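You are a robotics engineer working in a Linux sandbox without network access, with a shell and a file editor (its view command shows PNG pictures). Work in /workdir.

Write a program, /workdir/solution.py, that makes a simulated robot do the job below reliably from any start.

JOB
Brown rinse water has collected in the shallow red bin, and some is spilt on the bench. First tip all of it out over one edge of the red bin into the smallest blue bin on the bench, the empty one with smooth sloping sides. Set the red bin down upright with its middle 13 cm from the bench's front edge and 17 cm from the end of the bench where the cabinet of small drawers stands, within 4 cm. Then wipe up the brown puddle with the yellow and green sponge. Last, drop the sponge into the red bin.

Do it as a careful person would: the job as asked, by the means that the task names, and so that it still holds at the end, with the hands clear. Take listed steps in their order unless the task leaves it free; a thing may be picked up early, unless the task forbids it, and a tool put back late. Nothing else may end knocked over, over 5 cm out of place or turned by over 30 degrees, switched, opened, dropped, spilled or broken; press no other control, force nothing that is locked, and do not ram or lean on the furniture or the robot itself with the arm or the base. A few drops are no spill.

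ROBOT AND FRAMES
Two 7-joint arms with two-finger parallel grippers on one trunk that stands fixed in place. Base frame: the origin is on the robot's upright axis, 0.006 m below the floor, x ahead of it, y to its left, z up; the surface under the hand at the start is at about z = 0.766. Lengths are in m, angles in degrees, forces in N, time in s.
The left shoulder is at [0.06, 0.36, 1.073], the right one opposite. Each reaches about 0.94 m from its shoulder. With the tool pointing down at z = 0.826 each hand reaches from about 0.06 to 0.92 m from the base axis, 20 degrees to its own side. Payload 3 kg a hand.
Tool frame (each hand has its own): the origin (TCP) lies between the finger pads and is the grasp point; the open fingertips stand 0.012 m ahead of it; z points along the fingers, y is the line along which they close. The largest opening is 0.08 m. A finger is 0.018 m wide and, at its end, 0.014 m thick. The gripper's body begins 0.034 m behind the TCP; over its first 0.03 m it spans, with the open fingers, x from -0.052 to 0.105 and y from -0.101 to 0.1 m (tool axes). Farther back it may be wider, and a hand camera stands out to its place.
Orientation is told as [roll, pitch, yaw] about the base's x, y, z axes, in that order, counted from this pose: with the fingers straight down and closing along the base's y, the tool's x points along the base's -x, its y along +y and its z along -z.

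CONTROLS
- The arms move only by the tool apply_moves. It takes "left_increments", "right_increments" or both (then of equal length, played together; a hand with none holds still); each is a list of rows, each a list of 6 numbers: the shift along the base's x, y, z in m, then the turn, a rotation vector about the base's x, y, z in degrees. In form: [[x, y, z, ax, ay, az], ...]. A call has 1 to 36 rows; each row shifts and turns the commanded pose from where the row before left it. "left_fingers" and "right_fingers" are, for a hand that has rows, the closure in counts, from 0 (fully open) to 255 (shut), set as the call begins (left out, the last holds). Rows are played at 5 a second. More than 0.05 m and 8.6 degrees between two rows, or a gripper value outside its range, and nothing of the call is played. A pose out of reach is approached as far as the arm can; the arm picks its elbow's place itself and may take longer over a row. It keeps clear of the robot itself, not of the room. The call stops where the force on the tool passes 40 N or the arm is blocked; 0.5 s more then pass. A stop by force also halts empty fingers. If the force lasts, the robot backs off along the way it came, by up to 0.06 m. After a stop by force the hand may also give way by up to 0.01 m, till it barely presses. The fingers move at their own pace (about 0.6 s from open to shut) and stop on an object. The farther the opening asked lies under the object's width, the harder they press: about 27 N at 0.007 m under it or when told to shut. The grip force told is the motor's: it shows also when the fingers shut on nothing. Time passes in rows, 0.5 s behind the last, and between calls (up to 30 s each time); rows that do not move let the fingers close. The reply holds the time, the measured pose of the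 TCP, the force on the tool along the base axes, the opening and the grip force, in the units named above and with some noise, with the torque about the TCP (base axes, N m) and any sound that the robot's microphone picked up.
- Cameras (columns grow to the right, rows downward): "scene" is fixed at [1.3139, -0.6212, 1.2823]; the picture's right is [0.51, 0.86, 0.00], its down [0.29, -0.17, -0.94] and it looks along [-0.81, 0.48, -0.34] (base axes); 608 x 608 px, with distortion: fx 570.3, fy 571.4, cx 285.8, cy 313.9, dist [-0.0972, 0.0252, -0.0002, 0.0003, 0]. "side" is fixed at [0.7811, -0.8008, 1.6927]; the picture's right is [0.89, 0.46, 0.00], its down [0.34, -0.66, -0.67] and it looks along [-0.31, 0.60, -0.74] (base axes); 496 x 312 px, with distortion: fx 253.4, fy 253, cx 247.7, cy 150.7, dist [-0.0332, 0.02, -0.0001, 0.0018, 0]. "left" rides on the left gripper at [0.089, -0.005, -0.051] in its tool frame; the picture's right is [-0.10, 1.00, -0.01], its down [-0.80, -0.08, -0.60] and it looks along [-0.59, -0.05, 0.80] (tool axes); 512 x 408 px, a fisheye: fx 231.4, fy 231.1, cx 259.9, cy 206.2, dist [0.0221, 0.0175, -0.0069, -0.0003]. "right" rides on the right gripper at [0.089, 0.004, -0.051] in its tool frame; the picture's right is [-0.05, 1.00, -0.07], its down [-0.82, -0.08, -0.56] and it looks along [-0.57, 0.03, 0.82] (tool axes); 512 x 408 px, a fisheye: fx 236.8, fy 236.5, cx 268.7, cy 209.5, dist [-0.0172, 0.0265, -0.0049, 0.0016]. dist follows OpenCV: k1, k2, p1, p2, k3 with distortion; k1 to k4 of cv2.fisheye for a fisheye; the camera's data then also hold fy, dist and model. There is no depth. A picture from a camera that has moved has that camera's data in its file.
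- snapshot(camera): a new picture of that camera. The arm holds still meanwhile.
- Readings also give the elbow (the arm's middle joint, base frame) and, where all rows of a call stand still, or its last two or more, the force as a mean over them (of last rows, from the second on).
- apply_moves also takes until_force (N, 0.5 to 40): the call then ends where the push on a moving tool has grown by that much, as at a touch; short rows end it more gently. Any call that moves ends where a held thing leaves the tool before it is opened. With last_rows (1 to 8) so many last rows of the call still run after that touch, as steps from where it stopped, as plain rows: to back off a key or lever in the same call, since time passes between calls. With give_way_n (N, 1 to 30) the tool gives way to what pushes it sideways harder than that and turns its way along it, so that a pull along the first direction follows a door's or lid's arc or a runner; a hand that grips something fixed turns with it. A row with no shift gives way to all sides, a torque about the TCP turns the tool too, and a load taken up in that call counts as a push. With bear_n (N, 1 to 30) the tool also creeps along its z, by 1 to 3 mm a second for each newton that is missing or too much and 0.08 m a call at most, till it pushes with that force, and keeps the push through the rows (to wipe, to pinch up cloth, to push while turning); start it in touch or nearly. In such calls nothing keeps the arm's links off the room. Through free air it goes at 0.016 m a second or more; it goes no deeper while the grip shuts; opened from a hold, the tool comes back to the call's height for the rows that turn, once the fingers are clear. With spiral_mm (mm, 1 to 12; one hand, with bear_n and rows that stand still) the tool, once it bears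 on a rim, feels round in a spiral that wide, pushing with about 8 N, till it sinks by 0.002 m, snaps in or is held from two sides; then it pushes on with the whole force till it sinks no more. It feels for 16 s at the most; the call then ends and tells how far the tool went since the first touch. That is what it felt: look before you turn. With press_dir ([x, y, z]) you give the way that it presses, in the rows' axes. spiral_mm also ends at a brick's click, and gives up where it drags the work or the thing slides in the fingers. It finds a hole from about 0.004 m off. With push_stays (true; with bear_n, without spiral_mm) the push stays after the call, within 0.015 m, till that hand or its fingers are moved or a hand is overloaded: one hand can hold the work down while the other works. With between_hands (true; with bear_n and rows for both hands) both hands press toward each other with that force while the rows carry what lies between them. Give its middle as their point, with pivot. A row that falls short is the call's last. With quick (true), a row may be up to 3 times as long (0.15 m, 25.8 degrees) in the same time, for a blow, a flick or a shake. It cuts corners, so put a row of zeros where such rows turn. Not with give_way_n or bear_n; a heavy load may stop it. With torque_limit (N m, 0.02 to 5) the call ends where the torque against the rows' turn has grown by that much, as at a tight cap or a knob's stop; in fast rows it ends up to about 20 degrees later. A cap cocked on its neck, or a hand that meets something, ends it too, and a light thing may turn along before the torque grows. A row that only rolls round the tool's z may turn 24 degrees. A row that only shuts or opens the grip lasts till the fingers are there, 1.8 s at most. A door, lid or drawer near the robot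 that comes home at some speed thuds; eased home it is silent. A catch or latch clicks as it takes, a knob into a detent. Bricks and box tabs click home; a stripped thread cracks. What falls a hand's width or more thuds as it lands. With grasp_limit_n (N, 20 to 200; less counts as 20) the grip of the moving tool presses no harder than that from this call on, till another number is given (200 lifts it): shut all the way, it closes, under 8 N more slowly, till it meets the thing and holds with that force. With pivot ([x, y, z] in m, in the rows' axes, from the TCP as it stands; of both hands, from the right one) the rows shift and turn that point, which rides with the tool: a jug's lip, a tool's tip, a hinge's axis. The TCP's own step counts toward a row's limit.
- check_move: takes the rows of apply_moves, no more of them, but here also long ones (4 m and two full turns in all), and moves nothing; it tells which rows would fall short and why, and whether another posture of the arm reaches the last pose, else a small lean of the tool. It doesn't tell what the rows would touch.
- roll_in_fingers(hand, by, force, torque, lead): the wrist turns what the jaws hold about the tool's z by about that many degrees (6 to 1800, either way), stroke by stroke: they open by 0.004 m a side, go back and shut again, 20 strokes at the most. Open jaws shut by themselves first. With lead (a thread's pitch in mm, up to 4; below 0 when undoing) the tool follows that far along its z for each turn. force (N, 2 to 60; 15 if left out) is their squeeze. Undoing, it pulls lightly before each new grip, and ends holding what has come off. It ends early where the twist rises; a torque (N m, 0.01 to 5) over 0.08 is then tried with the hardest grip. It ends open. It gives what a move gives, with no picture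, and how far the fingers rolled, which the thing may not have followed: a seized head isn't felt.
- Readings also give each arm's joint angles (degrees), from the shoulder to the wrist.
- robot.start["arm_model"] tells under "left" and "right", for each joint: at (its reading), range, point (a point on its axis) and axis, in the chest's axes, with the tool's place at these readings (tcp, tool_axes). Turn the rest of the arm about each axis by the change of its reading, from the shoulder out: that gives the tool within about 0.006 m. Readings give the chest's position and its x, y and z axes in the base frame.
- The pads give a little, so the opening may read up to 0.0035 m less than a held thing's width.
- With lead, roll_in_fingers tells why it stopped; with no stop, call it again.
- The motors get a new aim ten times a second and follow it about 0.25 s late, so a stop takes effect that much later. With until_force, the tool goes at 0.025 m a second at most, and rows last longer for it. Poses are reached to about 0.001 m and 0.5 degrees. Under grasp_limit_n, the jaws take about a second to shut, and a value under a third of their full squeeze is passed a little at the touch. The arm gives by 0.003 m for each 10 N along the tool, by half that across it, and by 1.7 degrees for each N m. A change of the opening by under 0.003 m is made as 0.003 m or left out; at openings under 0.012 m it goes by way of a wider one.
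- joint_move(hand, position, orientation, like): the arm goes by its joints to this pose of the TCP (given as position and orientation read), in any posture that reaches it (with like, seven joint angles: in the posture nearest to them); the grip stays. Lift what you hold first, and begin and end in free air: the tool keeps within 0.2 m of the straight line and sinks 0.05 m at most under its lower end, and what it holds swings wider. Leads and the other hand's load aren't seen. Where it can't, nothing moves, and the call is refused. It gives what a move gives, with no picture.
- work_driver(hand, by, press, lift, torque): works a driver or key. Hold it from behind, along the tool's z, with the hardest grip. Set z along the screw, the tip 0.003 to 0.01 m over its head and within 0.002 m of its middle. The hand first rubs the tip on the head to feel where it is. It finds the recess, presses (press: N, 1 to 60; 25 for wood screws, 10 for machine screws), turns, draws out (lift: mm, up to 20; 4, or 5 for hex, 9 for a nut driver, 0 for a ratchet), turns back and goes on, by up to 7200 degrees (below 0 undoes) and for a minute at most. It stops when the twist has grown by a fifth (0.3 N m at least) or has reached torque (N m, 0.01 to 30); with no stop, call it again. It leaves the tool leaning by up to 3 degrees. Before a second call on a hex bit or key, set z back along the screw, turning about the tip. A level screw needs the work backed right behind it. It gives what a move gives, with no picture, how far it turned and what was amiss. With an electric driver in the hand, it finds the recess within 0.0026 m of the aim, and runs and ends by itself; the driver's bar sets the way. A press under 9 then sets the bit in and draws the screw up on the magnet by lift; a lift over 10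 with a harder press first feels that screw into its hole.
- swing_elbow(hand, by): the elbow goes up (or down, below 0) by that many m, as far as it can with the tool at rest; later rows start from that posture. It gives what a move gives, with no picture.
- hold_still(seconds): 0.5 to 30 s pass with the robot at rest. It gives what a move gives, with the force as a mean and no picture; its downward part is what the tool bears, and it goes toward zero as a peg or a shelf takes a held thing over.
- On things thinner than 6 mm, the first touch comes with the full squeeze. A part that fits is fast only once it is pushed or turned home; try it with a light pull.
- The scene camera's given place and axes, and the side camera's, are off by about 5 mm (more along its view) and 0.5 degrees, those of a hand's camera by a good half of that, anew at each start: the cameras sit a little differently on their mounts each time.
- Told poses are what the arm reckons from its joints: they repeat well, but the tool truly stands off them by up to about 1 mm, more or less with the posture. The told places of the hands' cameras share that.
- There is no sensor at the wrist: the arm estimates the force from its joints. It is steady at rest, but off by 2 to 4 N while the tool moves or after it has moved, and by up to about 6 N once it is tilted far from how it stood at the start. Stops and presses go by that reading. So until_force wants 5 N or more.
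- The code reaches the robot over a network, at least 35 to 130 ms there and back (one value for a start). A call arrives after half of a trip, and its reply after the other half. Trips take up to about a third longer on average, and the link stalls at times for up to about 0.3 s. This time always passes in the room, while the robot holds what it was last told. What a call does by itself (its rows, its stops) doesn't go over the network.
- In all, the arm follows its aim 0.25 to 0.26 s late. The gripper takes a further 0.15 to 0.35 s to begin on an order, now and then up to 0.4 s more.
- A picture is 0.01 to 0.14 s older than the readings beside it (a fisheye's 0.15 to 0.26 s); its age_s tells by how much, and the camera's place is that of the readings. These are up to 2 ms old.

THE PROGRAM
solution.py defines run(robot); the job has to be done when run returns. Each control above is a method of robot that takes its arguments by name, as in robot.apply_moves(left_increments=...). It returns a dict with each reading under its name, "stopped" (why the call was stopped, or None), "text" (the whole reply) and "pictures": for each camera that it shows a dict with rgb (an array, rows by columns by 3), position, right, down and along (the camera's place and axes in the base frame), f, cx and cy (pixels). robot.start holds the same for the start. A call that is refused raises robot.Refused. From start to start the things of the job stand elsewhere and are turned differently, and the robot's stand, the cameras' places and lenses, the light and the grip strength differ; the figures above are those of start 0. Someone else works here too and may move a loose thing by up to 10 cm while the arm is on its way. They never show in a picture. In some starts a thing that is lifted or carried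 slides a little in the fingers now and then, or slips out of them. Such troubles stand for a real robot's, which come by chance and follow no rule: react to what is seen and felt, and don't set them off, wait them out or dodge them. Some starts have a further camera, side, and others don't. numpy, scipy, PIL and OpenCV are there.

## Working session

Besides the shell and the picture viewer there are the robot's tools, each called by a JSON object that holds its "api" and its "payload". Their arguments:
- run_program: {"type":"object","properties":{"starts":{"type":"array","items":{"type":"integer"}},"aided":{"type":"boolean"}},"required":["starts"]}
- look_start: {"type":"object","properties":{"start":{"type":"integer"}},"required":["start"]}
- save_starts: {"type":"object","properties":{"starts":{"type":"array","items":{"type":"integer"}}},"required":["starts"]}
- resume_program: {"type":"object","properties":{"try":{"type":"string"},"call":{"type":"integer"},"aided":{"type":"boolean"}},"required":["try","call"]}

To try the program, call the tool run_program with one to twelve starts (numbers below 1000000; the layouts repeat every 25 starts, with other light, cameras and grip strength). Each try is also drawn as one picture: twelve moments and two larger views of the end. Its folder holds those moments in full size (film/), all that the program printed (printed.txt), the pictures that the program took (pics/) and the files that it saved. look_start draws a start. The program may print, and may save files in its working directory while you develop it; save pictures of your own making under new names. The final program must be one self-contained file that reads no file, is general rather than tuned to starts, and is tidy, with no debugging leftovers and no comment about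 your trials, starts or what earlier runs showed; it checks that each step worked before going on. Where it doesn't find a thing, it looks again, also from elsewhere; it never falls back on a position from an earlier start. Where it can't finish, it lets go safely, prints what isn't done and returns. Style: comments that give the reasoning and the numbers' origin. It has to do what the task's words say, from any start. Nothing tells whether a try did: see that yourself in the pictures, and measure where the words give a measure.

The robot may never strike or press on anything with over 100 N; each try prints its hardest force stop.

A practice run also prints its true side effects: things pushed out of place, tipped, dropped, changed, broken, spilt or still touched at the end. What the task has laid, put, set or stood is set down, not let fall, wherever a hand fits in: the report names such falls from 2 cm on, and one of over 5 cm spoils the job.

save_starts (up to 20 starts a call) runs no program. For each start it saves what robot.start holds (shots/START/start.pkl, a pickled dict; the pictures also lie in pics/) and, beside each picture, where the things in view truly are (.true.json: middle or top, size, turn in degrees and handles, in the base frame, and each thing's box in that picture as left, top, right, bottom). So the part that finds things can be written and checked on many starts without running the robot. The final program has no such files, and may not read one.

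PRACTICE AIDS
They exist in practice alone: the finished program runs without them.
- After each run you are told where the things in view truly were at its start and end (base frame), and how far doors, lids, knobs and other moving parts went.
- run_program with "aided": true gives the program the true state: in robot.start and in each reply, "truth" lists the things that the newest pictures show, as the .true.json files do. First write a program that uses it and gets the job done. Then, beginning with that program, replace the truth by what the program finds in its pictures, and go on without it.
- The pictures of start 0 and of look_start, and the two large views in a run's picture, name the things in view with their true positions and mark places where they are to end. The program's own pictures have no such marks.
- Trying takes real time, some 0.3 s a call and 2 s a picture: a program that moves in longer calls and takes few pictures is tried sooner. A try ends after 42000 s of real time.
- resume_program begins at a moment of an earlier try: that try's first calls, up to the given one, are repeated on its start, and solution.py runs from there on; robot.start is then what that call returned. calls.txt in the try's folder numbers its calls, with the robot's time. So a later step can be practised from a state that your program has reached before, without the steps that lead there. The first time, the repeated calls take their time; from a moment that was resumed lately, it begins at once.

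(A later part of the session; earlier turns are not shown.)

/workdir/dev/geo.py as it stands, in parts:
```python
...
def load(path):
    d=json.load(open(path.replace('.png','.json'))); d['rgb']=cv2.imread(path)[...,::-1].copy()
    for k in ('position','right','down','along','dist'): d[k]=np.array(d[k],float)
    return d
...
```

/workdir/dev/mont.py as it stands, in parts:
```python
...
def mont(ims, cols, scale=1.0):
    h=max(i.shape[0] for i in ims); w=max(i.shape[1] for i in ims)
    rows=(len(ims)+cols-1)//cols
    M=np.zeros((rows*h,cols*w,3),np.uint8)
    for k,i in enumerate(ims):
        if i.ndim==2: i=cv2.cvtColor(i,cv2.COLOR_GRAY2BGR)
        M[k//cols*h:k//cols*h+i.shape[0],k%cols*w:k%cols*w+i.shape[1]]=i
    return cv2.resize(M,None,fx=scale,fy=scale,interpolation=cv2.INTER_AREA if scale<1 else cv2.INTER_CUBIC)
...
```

{"api": "run_program", "payload": {"starts": [27,28,29,31,32,35,36,12], "aided": true}}

```text
start 27: the program ran to its end; ended at 19 s after 14 calls; force stops 0; side effects: sponge was laid on the spill, not wiped over it; picture: runs/006_start27/film.png
truly, at the start (base frame, m): red reject bin middle [0.621, 0.373, 0.802], turned 113.0 degrees; small blue parts bin middle [0.616, -0.058, 0.83], turned -95.0 degrees; packing bench front top [0.608, -0.42, 0.765], turned -92.0 degrees; sponge middle [0.603, -0.562, 0.781]
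truly, at the end (base frame, m): red reject bin middle [0.621, 0.373, 0.802], turned 113.0 degrees; small blue parts bin middle [0.616, -0.058, 0.83], turned -95.0 degrees; packing bench front top [0.608, -0.42, 0.765], turned -92.0 degrees; sponge middle [0.603, -0.562, 0.781]; no-go ring gauge middle [0.776, -0.525, 0.772], turned -143.0 degrees; ring gauge middle [0.726, -0.402, 0.772], turned -95.0 degrees; tare key middle [0.824, 0.267, 0.829], slid to -0.0 (shut 0.0, open 0.002); scale power key middle [0.834, 0.223, 0.829], slid to -0.0 (shut 0.0, open 0.002); parts scale middle [0.912, 0.339, 0.81], turned -77.0 degrees; crate liner middle [0.927, -0.818, 0.86]; blue packing crate middle [0.927, -0.82, 0.845], turned -92.0 degrees; dull steel blank middle [1.012, -0.511, 0.798], turned 2.0 degrees; nylon shaft rest middle [1.011, -0.466, 0.784], turned -88.0 degrees
truly, parts that move: tare key slides from 0 (shut) to 2 (open) mm: -0 at the start, -0 to -0 on the way, -0 at the end; scale power key slides from 0 (shut) to 2 (open) mm: -0 at the start, -0 to -0 on the way, -0 at the end

start 28: the program ran to its end; ended at 16 s after 14 calls; force stops 0; side effects: sponge was laid on the spill, not wiped over it; picture: runs/006_start28/film.png
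truly, at the start (base frame, m): red reject bin middle [0.528, 0.437, 0.798], turned -75.0 degrees; small blue parts bin middle [0.524, 0.025, 0.826], turned -80.0 degrees; packing bench front top [0.574, -0.374, 0.761], turned -85.0 degrees; sponge middle [0.558, -0.536, 0.777]
truly, at the end (base frame, m): red reject bin middle [0.528, 0.437, 0.798], turned -75.0 degrees; small blue parts bin middle [0.524, 0.025, 0.826], turned -80.0 degrees; packing bench front top [0.574, -0.374, 0.761], turned -85.0 degrees; sponge middle [0.558, -0.536, 0.777]; tare key middle [0.702, 0.35, 0.825], slid to -0.0 (shut 0.0, open 0.002); no-go ring gauge middle [0.707, -0.389, 0.768], turned -122.0 degrees; scale power key middle [0.712, 0.305, 0.825], slid to -0.0 (shut 0.0, open 0.002); parts scale middle [0.79, 0.422, 0.806], turned -77.0 degrees; ring gauge middle [0.783, -0.305, 0.768], turned -80.0 degrees; crate liner middle [0.94, -0.73, 0.856]; blue packing crate middle [0.94, -0.731, 0.841], turned -85.0 degrees
truly, parts that move: tare key slides from 0 (shut) to 2 (open) mm: -0 at the start, -0 to -0 on the way, -0 at the end; scale power key slides from 0 (shut) to 2 (open) mm: -0 at the start, -0 to -0 on the way, -0 at the end

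start 29: the program ran to its end; ended at 16 s after 14 calls; force stops 0; side effects: sponge was laid on the spill, not wiped over it; picture: runs/006_start29/film.png
truly, at the start (base frame, m): red reject bin middle [0.562, 0.344, 0.793], turned -60.0 degrees; small blue parts bin middle [0.542, -0.114, 0.82], turned -98.0 degrees; packing bench front top [0.514, -0.468, 0.755], turned -95.0 degrees; sponge middle [0.607, -0.419, 0.771]; tare key middle [0.776, 0.225, 0.819], slid to -0.0 (shut 0.0, open 0.002); scale power key middle [0.774, 0.179, 0.819], slid to -0.0 (shut 0.0, open 0.002)
truly, at the end (base frame, m): red reject bin middle [0.562, 0.344, 0.793], turned -60.0 degrees; small blue parts bin middle [0.542, -0.114, 0.82], turned -98.0 degrees; packing bench front top [0.514, -0.468, 0.755], turned -95.0 degrees; sponge middle [0.607, -0.419, 0.771]; ring gauge middle [0.669, -0.5, 0.762], turned -125.0 degrees; no-go ring gauge middle [0.637, -0.569, 0.762], turned -143.0 degrees; tare key middle [0.776, 0.225, 0.819], slid to -0.0 (shut 0.0, open 0.002); steel shaft middle [0.853, -0.471, 0.788], turned -9.0 degrees; steel shaft middle [0.825, -0.309, 0.774], turned -12.0 degrees; steel shaft middle [0.85, -0.33, 0.774], turned -11.0 degrees; scale power key middle [0.774, 0.179, 0.819], slid to -0.0 (shut 0.0, open 0.002); nylon shaft rest middle [0.846, -0.515, 0.774], turned -99.0 degrees; dull steel blank middle [0.839, -0.559, 0.789], turned -9.0 degrees; steel shaft middle [0.856, -0.291, 0.774], turned -5.0 degrees; steel shaft middle [0.86, -0.275, 0.774], turned -8.0 degrees; steel shaft middle [0.838, -0.227, 0.778], turned -2.0 degrees
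truly, parts that move: tare key slides from 0 (shut) to 2 (open) mm: -0 at the start, -0 to -0 on the way, -0 at the end; scale power key slides from 0 (shut) to 2 (open) mm: -0 at the start, -0 to -0 on the way, -0 at the end

start 31: the program ran to its end; ended at 16 s after 14 calls; force stops 0; side effects: sponge was laid on the spill, not wiped over it; picture: runs/006_start31/film.png
truly, at the start (base frame, m): red reject bin middle [0.6, 0.359, 0.806], turned -89.0 degrees; small blue parts bin middle [0.587, -0.107, 0.833], turned -101.0 degrees; packing bench front top [0.55, -0.464, 0.768], turned -97.0 degrees; sponge middle [0.48, -0.585, 0.785]; scale power key middle [0.788, 0.261, 0.832], slid to -0.0 (shut 0.0, open 0.002)
truly, at the end (base frame, m): red reject bin middle [0.6, 0.359, 0.806], turned -89.0 degrees; small blue parts bin middle [0.587, -0.107, 0.833], turned -101.0 degrees; packing bench front top [0.55, -0.464, 0.768], turned -97.0 degrees; sponge middle [0.48, -0.585, 0.785]; scale power key middle [0.788, 0.261, 0.832], slid to -0.0 (shut 0.0, open 0.002); tare key middle [0.809, 0.302, 0.832], slid to -0.0 (shut 0.0, open 0.002); no-go ring gauge middle [0.735, -0.587, 0.775], turned -101.0 degrees; ring gauge middle [0.702, -0.452, 0.775], turned -100.0 degrees; parts scale middle [0.923, 0.299, 0.813], turned -117.0 degrees; dull steel blank middle [0.901, -0.596, 0.802], turned -14.0 degrees
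truly, parts that move: scale power key slides from 0 (shut) to 2 (open) mm: -0 at the start, -0 to -0 on the way, -0 at the end; tare key slides from 0 (shut) to 2 (open) mm: -0 at the start, -0 to -0 on the way, -0 at the end

start 32: the program ran to its end; ended at 18 s after 14 calls; force stops 0; side effects: sponge was laid on the spill, not wiped over it; picture: runs/006_start32/film.png
truly, at the start (base frame, m): red reject bin middle [0.493, 0.32, 0.805], turned -110.0 degrees; small blue parts bin middle [0.542, -0.029, 0.833], turned -91.0 degrees; packing bench front top [0.558, -0.378, 0.768], turned -87.0 degrees; sponge middle [0.493, -0.455, 0.784]; scale power key middle [0.719, 0.288, 0.832], slid to -0.0 (shut 0.0, open 0.002); tare key middle [0.721, 0.334, 0.832], slid to -0.0 (shut 0.0, open 0.002)
truly, at the end (base frame, m): red reject bin middle [0.493, 0.32, 0.805], turned -110.0 degrees; small blue parts bin middle [0.542, -0.029, 0.833], turned -91.0 degrees; packing bench front top [0.558, -0.378, 0.768], turned -87.0 degrees; sponge middle [0.493, -0.455, 0.784]; no-go ring gauge middle [0.709, -0.421, 0.775], turned -101.0 degrees; tare key middle [0.721, 0.334, 0.832], slid to -0.0 (shut 0.0, open 0.002); scale power key middle [0.719, 0.288, 0.832], slid to -0.0 (shut 0.0, open 0.002); ring gauge middle [0.751, -0.36, 0.775], turned -130.0 degrees; parts scale middle [0.825, 0.379, 0.813], turned -93.0 degrees
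truly, parts that move: scale power key slides from 0 (shut) to 2 (open) mm: -0 at the start, -0 to -0 on the way, -0 at the end; tare key slides from 0 (shut) to 2 (open) mm: -0 at the start, -0 to -0 on the way, -0 at the end

start 35: the program ran to its end; ended at 15 s after 14 calls; force stops 0; side effects: sponge was laid on the spill, not wiped over it; picture: runs/006_start35/film.png
truly, at the start (base frame, m): red reject bin middle [0.593, 0.371, 0.792], turned 96.0 degrees; small blue parts bin middle [0.601, 0.008, 0.819], turned -79.0 degrees; packing bench front top [0.638, -0.346, 0.754], turned -85.0 degrees; sponge middle [0.713, -0.406, 0.771]; scale power key middle [0.748, 0.376, 0.818], slid to -0.0 (shut 0.0, open 0.002); tare key middle [0.761, 0.42, 0.818], slid to -0.0 (shut 0.0, open 0.002)
truly, at the end (base frame, m): red reject bin middle [0.593, 0.371, 0.792], turned 96.0 degrees; small blue parts bin middle [0.601, 0.008, 0.819], turned -79.0 degrees; packing bench front top [0.638, -0.346, 0.754], turned -85.0 degrees; sponge middle [0.713, -0.406, 0.771]; no-go ring gauge middle [0.803, -0.437, 0.761], turned -70.0 degrees; ring gauge middle [0.831, -0.326, 0.761], turned -75.0 degrees; scale power key middle [0.748, 0.376, 0.818], slid to -0.0 (shut 0.0, open 0.002); tare key middle [0.761, 0.42, 0.818], slid to -0.0 (shut 0.0, open 0.002); dull steel blank middle [1.003, -0.388, 0.788], turned 7.0 degrees; steel shaft middle [0.993, -0.299, 0.787], turned 7.0 degrees; nylon shaft rest middle [0.998, -0.343, 0.773], turned -83.0 degrees; parts scale middle [0.873, 0.439, 0.799], turned -107.0 degrees; steel shaft middle [0.915, -0.133, 0.773], turned -2.0 degrees; steel shaft middle [0.943, -0.149, 0.773], turned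 0.0 degrees; steel shaft middle [0.943, -0.109, 0.773], turned 5.0 degrees; steel shaft middle [0.944, -0.093, 0.773], turned 3.0 degrees
truly, parts that move: scale power key slides from 0 (shut) to 2 (open) mm: -0 at the start, -0 to -0 on the way, -0 at the end; tare key slides from 0 (shut) to 2 (open) mm: -0 at the start, -0 to -0 on the way, -0 at the end

start 36: the program ran to its end; ended at 17 s after 14 calls; force stops 0; side effects: sponge was laid on the spill, not wiped over it; picture: runs/006_start36/film.png
truly, at the start (base frame, m): red reject bin middle [0.608, 0.42, 0.792], turned -91.0 degrees; small blue parts bin middle [0.614, 0.006, 0.819], turned 95.0 degrees; packing bench front top [0.633, -0.399, 0.754], turned -89.0 degrees; sponge middle [0.708, -0.51, 0.77]; scale power key middle [0.78, 0.259, 0.818], slid to -0.0 (shut 0.0, open 0.002); tare key middle [0.777, 0.305, 0.818], slid to -0.0 (shut 0.0, open 0.002)
truly, at the end (base frame, m): red reject bin middle [0.608, 0.42, 0.792], turned -91.0 degrees; small blue parts bin middle [0.614, 0.006, 0.819], turned 95.0 degrees; packing bench front top [0.633, -0.399, 0.754], turned -89.0 degrees; sponge middle [0.708, -0.51, 0.77]; ring gauge middle [0.783, -0.388, 0.761], turned -40.0 degrees; no-go ring gauge middle [0.86, -0.456, 0.761], turned -43.0 degrees; tare key middle [0.777, 0.305, 0.818], slid to -0.0 (shut 0.0, open 0.002); scale power key middle [0.78, 0.259, 0.818], slid to -0.0 (shut 0.0, open 0.002); steel shaft middle [0.967, -0.58, 0.773], turned 1.0 degrees; steel shaft middle [0.966, -0.599, 0.773], turned 1.0 degrees; steel shaft middle [0.969, -0.59, 0.773], turned 1.0 degrees; steel shaft middle [0.967, -0.608, 0.773], turned 1.0 degrees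; parts scale middle [0.877, 0.36, 0.799], turned -87.0 degrees; dull steel blank middle [1.022, -0.449, 0.788], turned -6.0 degrees; nylon shaft rest middle [1.027, -0.405, 0.773], turned -96.0 degrees; steel shaft middle [1.032, -0.36, 0.787], turned -6.0 degrees
truly, parts that move: scale power key slides from 0 (shut) to 2 (open) mm: -0 at the start, -0 to -0 on the way, -0 at the end; tare key slides from 0 (shut) to 2 (open) mm: -0 at the start, -0 to -0 on the way, -0 at the end

start 12: the program ran to its end; ended at 14 s after 14 calls; force stops 0; side effects: sponge was laid on the spill, not wiped over it; picture: runs/006_start12/film.png
truly, at the start (base frame, m): red reject bin middle [0.576, 0.392, 0.792], turned 83.0 degrees; small blue parts bin middle [0.534, -0.039, 0.819], turned -90.0 degrees; packing bench front top [0.522, -0.39, 0.755], turned -92.0 degrees; sponge middle [0.56, -0.467, 0.771]; scale power key middle [0.742, 0.309, 0.819], slid to -0.0 (shut 0.0, open 0.002); tare key middle [0.75, 0.354, 0.819], slid to -0.0 (shut 0.0, open 0.002)
truly, at the end (base frame, m): red reject bin middle [0.576, 0.392, 0.792], turned 83.0 degrees; small blue parts bin middle [0.534, -0.039, 0.819], turned -90.0 degrees; packing bench front top [0.522, -0.39, 0.755], turned -92.0 degrees; sponge middle [0.56, -0.467, 0.771]; no-go ring gauge middle [0.674, -0.509, 0.761], turned -62.0 degrees; ring gauge middle [0.659, -0.346, 0.761], turned -122.0 degrees; tare key middle [0.75, 0.354, 0.819], slid to -0.0 (shut 0.0, open 0.002); scale power key middle [0.742, 0.309, 0.819], slid to -0.0 (shut 0.0, open 0.002); dull steel blank middle [0.871, -0.473, 0.788], turned -25.0 degrees; parts scale middle [0.859, 0.385, 0.799],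 turned -100.0 degrees; nylon shaft rest middle [0.89, -0.433, 0.773], turned -115.0 degrees; steel shaft middle [0.909, -0.392, 0.787], turned -25.0 degrees; steel shaft middle [0.823, -0.213, 0.773], turned -9.0 degrees; steel shaft middle [0.853, -0.193, 0.773], turned -2.0 degrees; crate liner middle [0.84, -0.789, 0.849]; blue packing crate middle [0.84, -0.79, 0.834], turned -92.0 degrees
truly, parts that move: scale power key slides from 0 (shut) to 2 (open) mm: -0 at the start, -0 to -0 on the way, -0 at the end; tare key slides from 0 (shut) to 2 (open) mm: -0 at the start, -0 to -0 on the way, -0 at the end
```

```bash
cd /workdir; ls runs/*/data.pkl
```

```text
runs/006_start12/data.pkl
runs/006_start27/data.pkl
runs/006_start28/data.pkl
runs/006_start29/data.pkl
runs/006_start31/data.pkl
runs/006_start32/data.pkl
runs/006_start35/data.pkl
runs/006_start36/data.pkl
```

```bash
cd /workdir; python3 - <<'E'
import sys,pickle; sys.path.insert(0,'dev')
from geo import *; from mont import mont
ims=[]
for s in (12,36):
    d=pickle.load(open(f'runs/006_start{s}/data.pkl','rb'))
    for k in ('L1','L2','L3','R1','R2','R3'): ims.append(d[k][0]['rgb'][...,::-1])
d=pickle.load(open(f'runs/006_start12/data.pkl','rb'))
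for k in ('parts scale','blue packing crate','crate liner'): print(d['truth2'][k])
cv2.imwrite('/tmp/a.png',mont(ims,3,0.85))
E
```

```text
{'name': 'parts scale', 'centre': [0.859, 0.385, 0.799], 'size': [0.27, 0.3, 0.09], 'yaw': -100.0, 'tilt': 0, 'foot_top_z': [0.754, 0.844]}
{'name': 'blue packing crate', 'centre': [0.84, -0.79, 0.834], 'size': [0.455, 0.345, 0.16], 'yaw': -92.0, 'tilt': 0, 'foot_top_z': [0.754, 0.914]}
{'name': 'crate liner', 'centre': [0.84, -0.789, 0.849], 'corners': [[1.022, -1.044, 0.849], [1.039, -0.544, 0.849], [0.656, -0.533, 0.826], [0.641, -1.033, 0.827]], 'top_z': 0.923}
```

View /tmp/a.png

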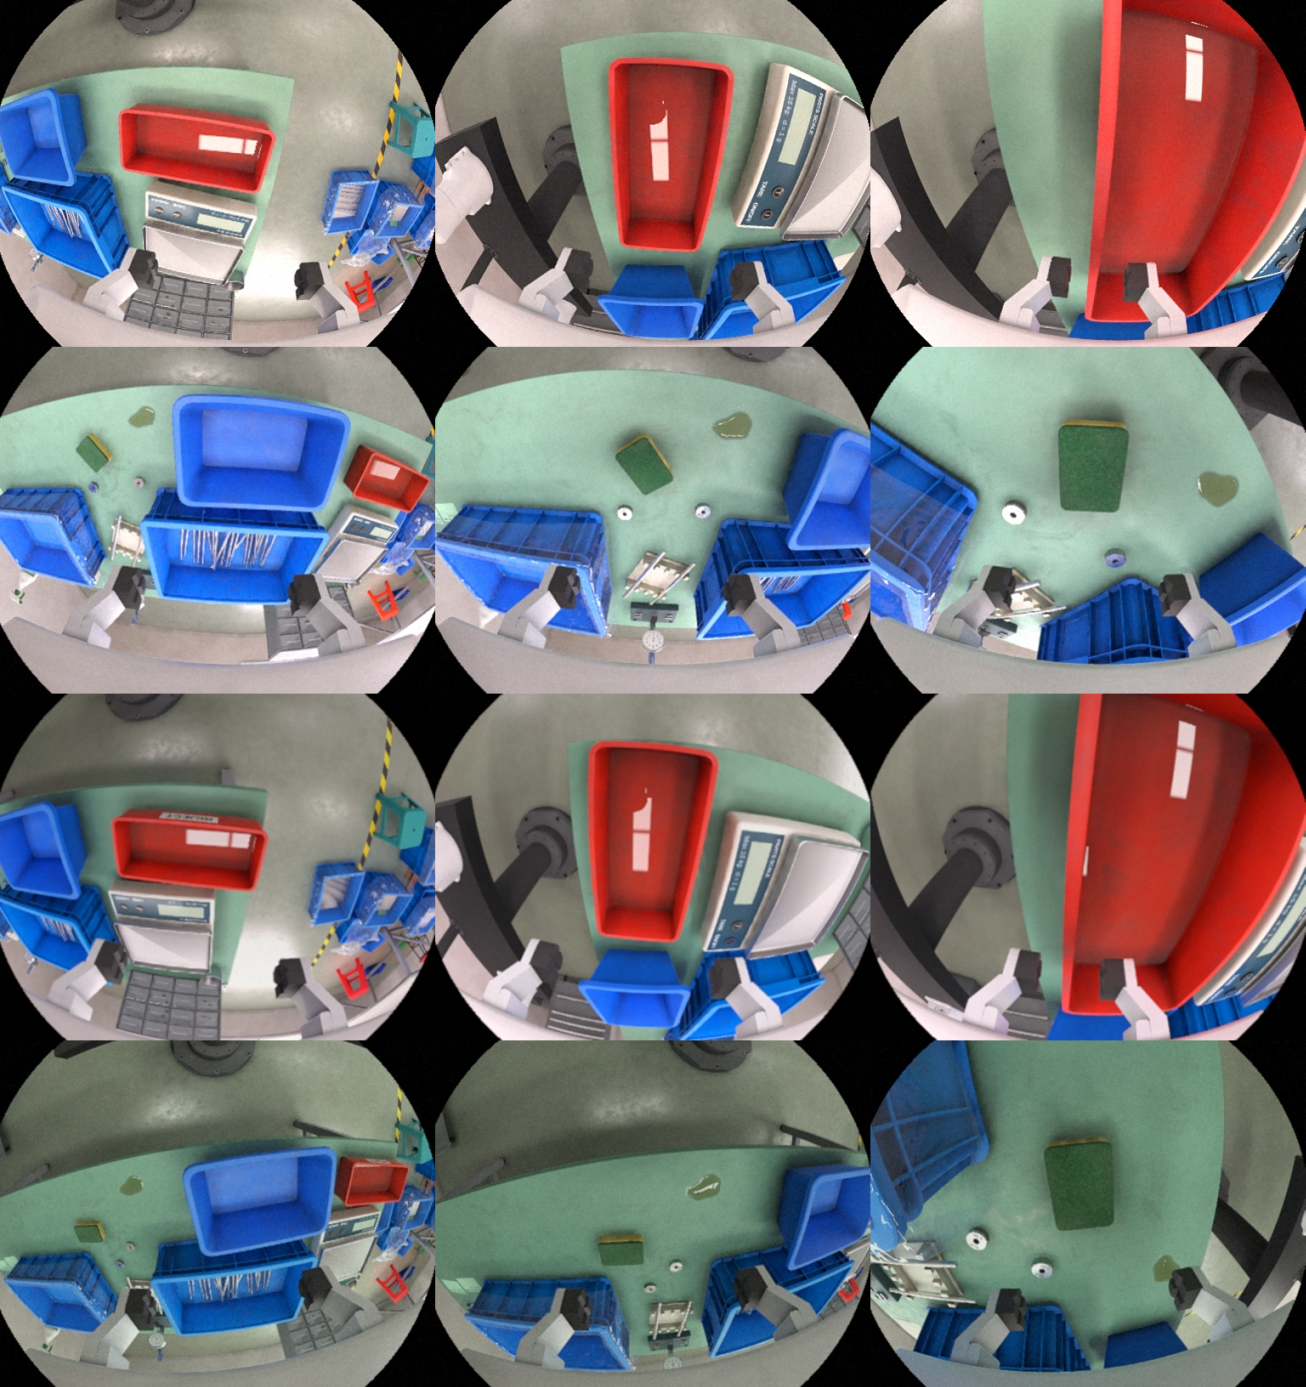

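```bash
cd /workdir; cat > dev/v1.py <<'E'
import cv2
import numpy as np
from scipy import ndimage
from scipy.optimize import least_squares
from scipy.spatial.transform import Rotation
X, Y, Z = np.eye(3)
def turn(axis, degrees):
    return Rotation.from_rotvec(np.asarray(axis) / np.linalg.norm(axis) * degrees, degrees=True).as_matrix()
class View:
    def __init__(self, picture, tcp, tool, opening):
        self.origin = np.array(picture["position"], float)
        self.axes = np.array([picture["right"], picture["down"], picture["along"]], float)
        self.focal = np.array([picture["f"], picture["fy"]])
        self.centre = np.array([picture["cx"], picture["cy"]])
        self.lens = np.r_[picture["dist"][::-1], 1.0]
        self.tcp, self.tool = tcp, tool
        self.rgb = cv2.GaussianBlur(np.asarray(picture["rgb"], np.float32), (0, 0), 0.8)
        logs = np.log(self.rgb + 8)
        self.redness = logs[..., 0] - logs[..., 1]
        self.blueness = logs[..., 2] - logs[..., 1]
        self.light = logs[..., 1]
        h,w=self.light.shape
        grid = np.stack(np.meshgrid(np.arange(1.5, w, 4), np.arange(1.5, h, 4)), -1)
        rays = self.rays(grid)
        clear = rays @ self.axes[2] > np.cos(1.07)
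        rays, eye = rays @ tool, (self.origin - tcp) @ tool
        clear &= rays[..., 2] > 0.37*np.abs(rays[..., 0])
        for z in np.linspace(-0.03, 0.016, 16):
            hit = eye + rays * ((z - eye[2]) / np.maximum(rays[..., 2:], 1e-3))
            out = np.abs(hit[..., 1]) - opening / 2
            clear &= ~((np.abs(hit[..., 0]) < 0.015) & (out > -0.004) & (out < 0.025 - 0.3 * z))
        self.clear = cv2.resize(clear.astype(np.uint8), (w, h), interpolation=cv2.INTER_NEAREST)
        self.clear[:4]=self.clear[-4:]=0; self.clear[:,:4]=self.clear[:,-4:]=0
    def pixels(self, points):
        local = (points - self.origin) @ self.axes.T
        r = np.linalg.norm(local[..., :2], axis=-1, keepdims=True) + 1e-12
        angle = np.arctan2(r, local[..., 2:])
        return self.centre + self.focal * local[..., :2] / r * angle * np.polyval(self.lens, np.minimum(angle,1.3) ** 2)
    def rays(self, pixels):
        flat = (pixels - self.centre) / self.focal
        bent = np.linalg.norm(flat, axis=-1, keepdims=True) + 1e-12
        angle = bent
        for _ in range(8):
            angle = bent / np.polyval(self.lens, np.minimum(angle,1.3) ** 2)
        return np.concatenate([flat / bent * np.sin(angle), np.cos(angle)], -1) @ self.axes
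    def outline(self, mask):
        found = cv2.findContours(mask.astype(np.uint8), cv2.RETR_EXTERNAL, cv2.CHAIN_APPROX_NONE)[0]
        line = ndimage.gaussian_filter1d(max(found, key=len)[:, 0].astype(float), 2, axis=0, mode="wrap")
        along = np.roll(line, -2, 0) - np.roll(line, 2, 0)
        across = along[:, ::-1] * [1, -1] / (np.linalg.norm(along, axis=1, keepdims=True) + 1e-9)
        line, across = line[::3], across[::3]
        steps = np.arange(-3.5, 3.6, 0.5)
        probes = line[:, None] + steps[:, None] * across[:, None]
        colours = sample(self.rgb, probes)
        change = colours[:, 0] - colours[:, -1]
        share = np.einsum("psc,pc->ps", colours - colours[:, -1:], change) / (np.sum(change ** 2, 1)[:, None] + 1e-9)
        shift = steps[0] + 0.5 * (np.clip(share, 0, 1).sum(1) - 0.5)
        keep = sample(self.clear, probes).all(1)
        return self.rays((line + shift[:, None] * across)[keep])
def sample(image, pixels):
    return cv2.remap(image, pixels.astype(np.float32), None, cv2.INTER_LINEAR)
def box_distance(points, half, radius):
    q = np.abs(points) - half + np.expand_dims(radius,-1)
    return np.linalg.norm(np.maximum(q, 0), axis=-1) + np.minimum(q.max(-1), 0) - radius
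def misses(shape, foot, R, origin, rays):
    eye, rays = (origin - foot) @ R, rays @ R
    reach = (shape[:, 0] - eye[2]) / np.minimum(rays[:, 2:], -0.05)
    hits = eye[:2] + reach[..., None] * rays[:, None, :2]
    return (box_distance(hits, shape[:, 1:3], shape[:, 3]) / reach).min(1) * 235 * np.sqrt(np.abs(rays[:,2]))
def blob_at(mask, px):
    n,lab,st,cen=cv2.connectedComponentsWithStats(mask.astype(np.uint8))
    l=sample(lab.astype(np.float32),np.round(px)[None])[0].astype(int); l=l[l>0]
    return lab==np.bincount(l).argmax()
E
cat > dev/calib.py <<'E'
import sys,pickle,glob; sys.path.insert(0,'dev')
from v1 import *
np.set_printoptions(precision=4,suppress=True,linewidth=160)
D=[pickle.load(open(f,'rb')) for f in sorted(glob.glob('runs/006*/data.pkl'))]
obs=[]
for i,d in enumerate(D):
    V={k:View(d[k][0],*d[k][1],d[k][2]) for k in ('L1','L2','L3','L4','R1','R2','R3')}
    T=d['truth']; z0=T['red reject bin']['foot_top_z'][0]
    g=np.stack(np.meshgrid(*[np.linspace(-.02,.02,5)]*2,[0.]),-1).reshape(-1,3)
    for name,ks in (('red reject bin',('L1','L2','L3','L4','R1')),('small blue parts bin',('L1','R1','R2')),('sponge',('R1','R2','R3'))):
        t=T[name]
        if name=='sponge':
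            k=np.array(t['corners'])[:,:2]; e=max([k[1]-k[0]+k[2]-k[3],k[2]-k[1]+k[3]-k[0]],key=np.linalg.norm); yaw=np.degrees(np.arctan2(e[1],e[0]))
        else: yaw=t['yaw']
        for k in ks:
            v=V[k]
            m={'r':v.redness>0.45,'sm':(v.blueness-v.redness>0.6)&(v.blueness>0.15),'sp':v.blueness<np.median(v.blueness[(v.redness<-.12)&(v.blueness<0)])-0.11}['r' if name[0]=='r' else name[:2]]
            m=cv2.morphologyEx(m.astype(np.uint8),cv2.MORPH_OPEN,np.ones((3,3)))
            r=v.outline(blob_at(m,v.pixels(np.array(t['centre'])+g)))
            obs.append((i,k,name[:2],np.r_[t['centre'][:2],z0],turn(Z,yaw),v,r[::2]))
def shapes(p):
    return {'re':np.array([[0.075,*p[0:3]],[0.069,*p[0:3]],[0.003,*p[3:6]]]),'sm':np.array([[0.13,*p[6:9]],[0.13-p[18],*p[6:9]]]+[[h*0.13,p[9]+h*p[15],p[10]+h*p[15],p[11]] for h in np.linspace(0.02,0.9,5)]),'sp':np.array([[p[16],*p[12:15]],[p[17],*p[12:15]]])}
p0=np.array([.148,.068,.012,.14,.06,.01,.172,.12,.025,.12,.075,.015,.047,.032,.008,.03,.032,.002,.012])
def res(p,det=False):
    S=shapes(p); out=[]
    for i,k,n,f,R,v,r in obs:
        c=p[len(p0)+(2*i+(k[0]=='R'))*6:][:6]
        out.append(misses(S[n],f,R,v.origin+v.tool@c[:3],r+np.cross(v.tool@c[3:],r)))
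    if det: return out
    return np.r_[np.concatenate(out),p[len(p0):]/np.tile([.003]*3+[.005]*3,2*len(D))*1.5]
p=np.r_[p0,np.zeros(12*len(D))]
obs=[o[:6]+(o[6][np.abs(e)<25],) for o,e in zip(obs,res(p,1))]
r=least_squares(res,p,loss='cauchy',f_scale=1.5,x_scale=0.003,max_nfev=25)
for k,v in shapes(r.x).items(): print(k,v)
print(r.x[len(p0):].reshape(-1,6)*[1000,1000,1000,57,57,57])
for o,e in list(zip(obs,res(r.x,1)))[:11]: print(o[:3],len(e),np.percentile(np.abs(e),[50,80,95]).round(2),np.median(e).round(2))
E
time python3 dev/calib.py
```

```text
Traceback (most recent call last):
  File "/workdir/dev/calib.py", line 19, in <module>
    r=v.outline(blob_at(m,v.pixels(np.array(t['centre'])+g)))
                ~~~~~~~^^^^^^^^^^^^^^^^^^^^^^^^^^^^^^^^^^^^^
  File "/workdir/dev/v1.py", line 73, in blob_at
    return lab==np.bincount(l).argmax()
                ~~~~~~~~~~~~~~~~~~~~~^^
ValueError: attempt to get argmax of an empty sequence

real	0m1.324s
user	0m0.753s
sys	0m0.194s
```

```bash
cd /workdir; sed -i 's/    return lab==np.bincount(l).argmax()/    return lab==(np.bincount(l).argmax() if len(l) else 1+st[1:,4].argmax())/' dev/v1.py; time python3 dev/calib.py
```

```text
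re [[0.075  0.1476 0.0686 0.0166]
 [0.069  0.1476 0.0686 0.0166]
 [0.003  0.1416 0.0614 0.0074]]
sm [[0.13   0.1682 0.1159 0.0288]
 [0.1145 0.1682 0.1159 0.0288]
 [0.0026 0.1304 0.0754 0.0116]
 [0.0312 0.1376 0.0826 0.0116]
 [0.0598 0.1449 0.0899 0.0116]
 [0.0884 0.1521 0.0971 0.0116]
 [0.117  0.1594 0.1044 0.0116]]
sp [[0.03   0.0471 0.0321 0.0078]
 [0.0009 0.0471 0.0321 0.0078]]
[[ 4.0791  2.5065 -0.675   0.2343 -0.3776  0.1821]
 [-1.8798  2.6555  2.6668  0.2701 -0.2253 -0.0405]
 [-7.0555  2.1516  3.3705  0.0165  0.1616  0.3463]
 [ 2.468   0.6249  3.295   0.0111 -0.6828  0.0742]
 [ 2.5019 -0.3917 -6.6317  0.1539  0.1197  0.5331]
 [-4.6071  0.4818  2.5955  0.276   0.0815 -0.2079]
 [-0.5397 -1.6512  3.7988  0.0101  0.1648 -0.476 ]
 [-0.2604  1.7962  4.8923  0.1517 -0.1313 -0.1163]
 [ 2.7161  0.5715  1.2455  0.2188 -0.2513  0.1409]
 [-1.5162  0.8433  4.6341  0.3961 -0.4378  0.1531]
 [-1.6292  0.7158 -1.0638 -0.0499  0.1774 -0.1952]
 [ 3.8937 -4.468  -0.4294 -0.6135 -0.7969 -0.2136]
 [-0.5085  1.8787  1.517   0.0372  0.4087 -0.3026]
 [ 0.4481  0.6993  5.9984 -0.561  -0.5193 -0.232 ]
 [ 2.041   1.4723  4.5606  0.0813 -0.1047  0.0499]
 [-1.469  -3.204  -0.5653 -0.0359  0.0765 -0.1994]]
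(0, 'L1', 're') 79 [0.6  1.1  1.51] -0.04
(0, 'L2', 're') 109 [0.32 0.65 0.85] -0.05
(0, 'L3', 're') 89 [0.21 0.3  0.72] -0.17
(0, 'L4', 're') 61 [0.1  0.17 0.26] -0.0
(0, 'R1', 're') 41 [0.44 0.77 1.01] -0.08
(0, 'L1', 'sm') 39 [ 0.46  2.58 11.3 ] 0.41
(0, 'R1', 'sm') 81 [ 0.56  2.07 18.14] -0.15
(0, 'R2', 'sm') 36 [ 0.85  1.65 10.75] -0.42
(0, 'R1', 'sp') 17 [0.19 0.56 0.85] 0.09
(0, 'R2', 'sp') 30 [0.37 0.76 1.36] 0.19
(0, 'R3', 'sp') 56 [0.17 0.32 0.47] 0.01
real	0m21.334s
user	0m20.564s
sys	0m0.586s
```

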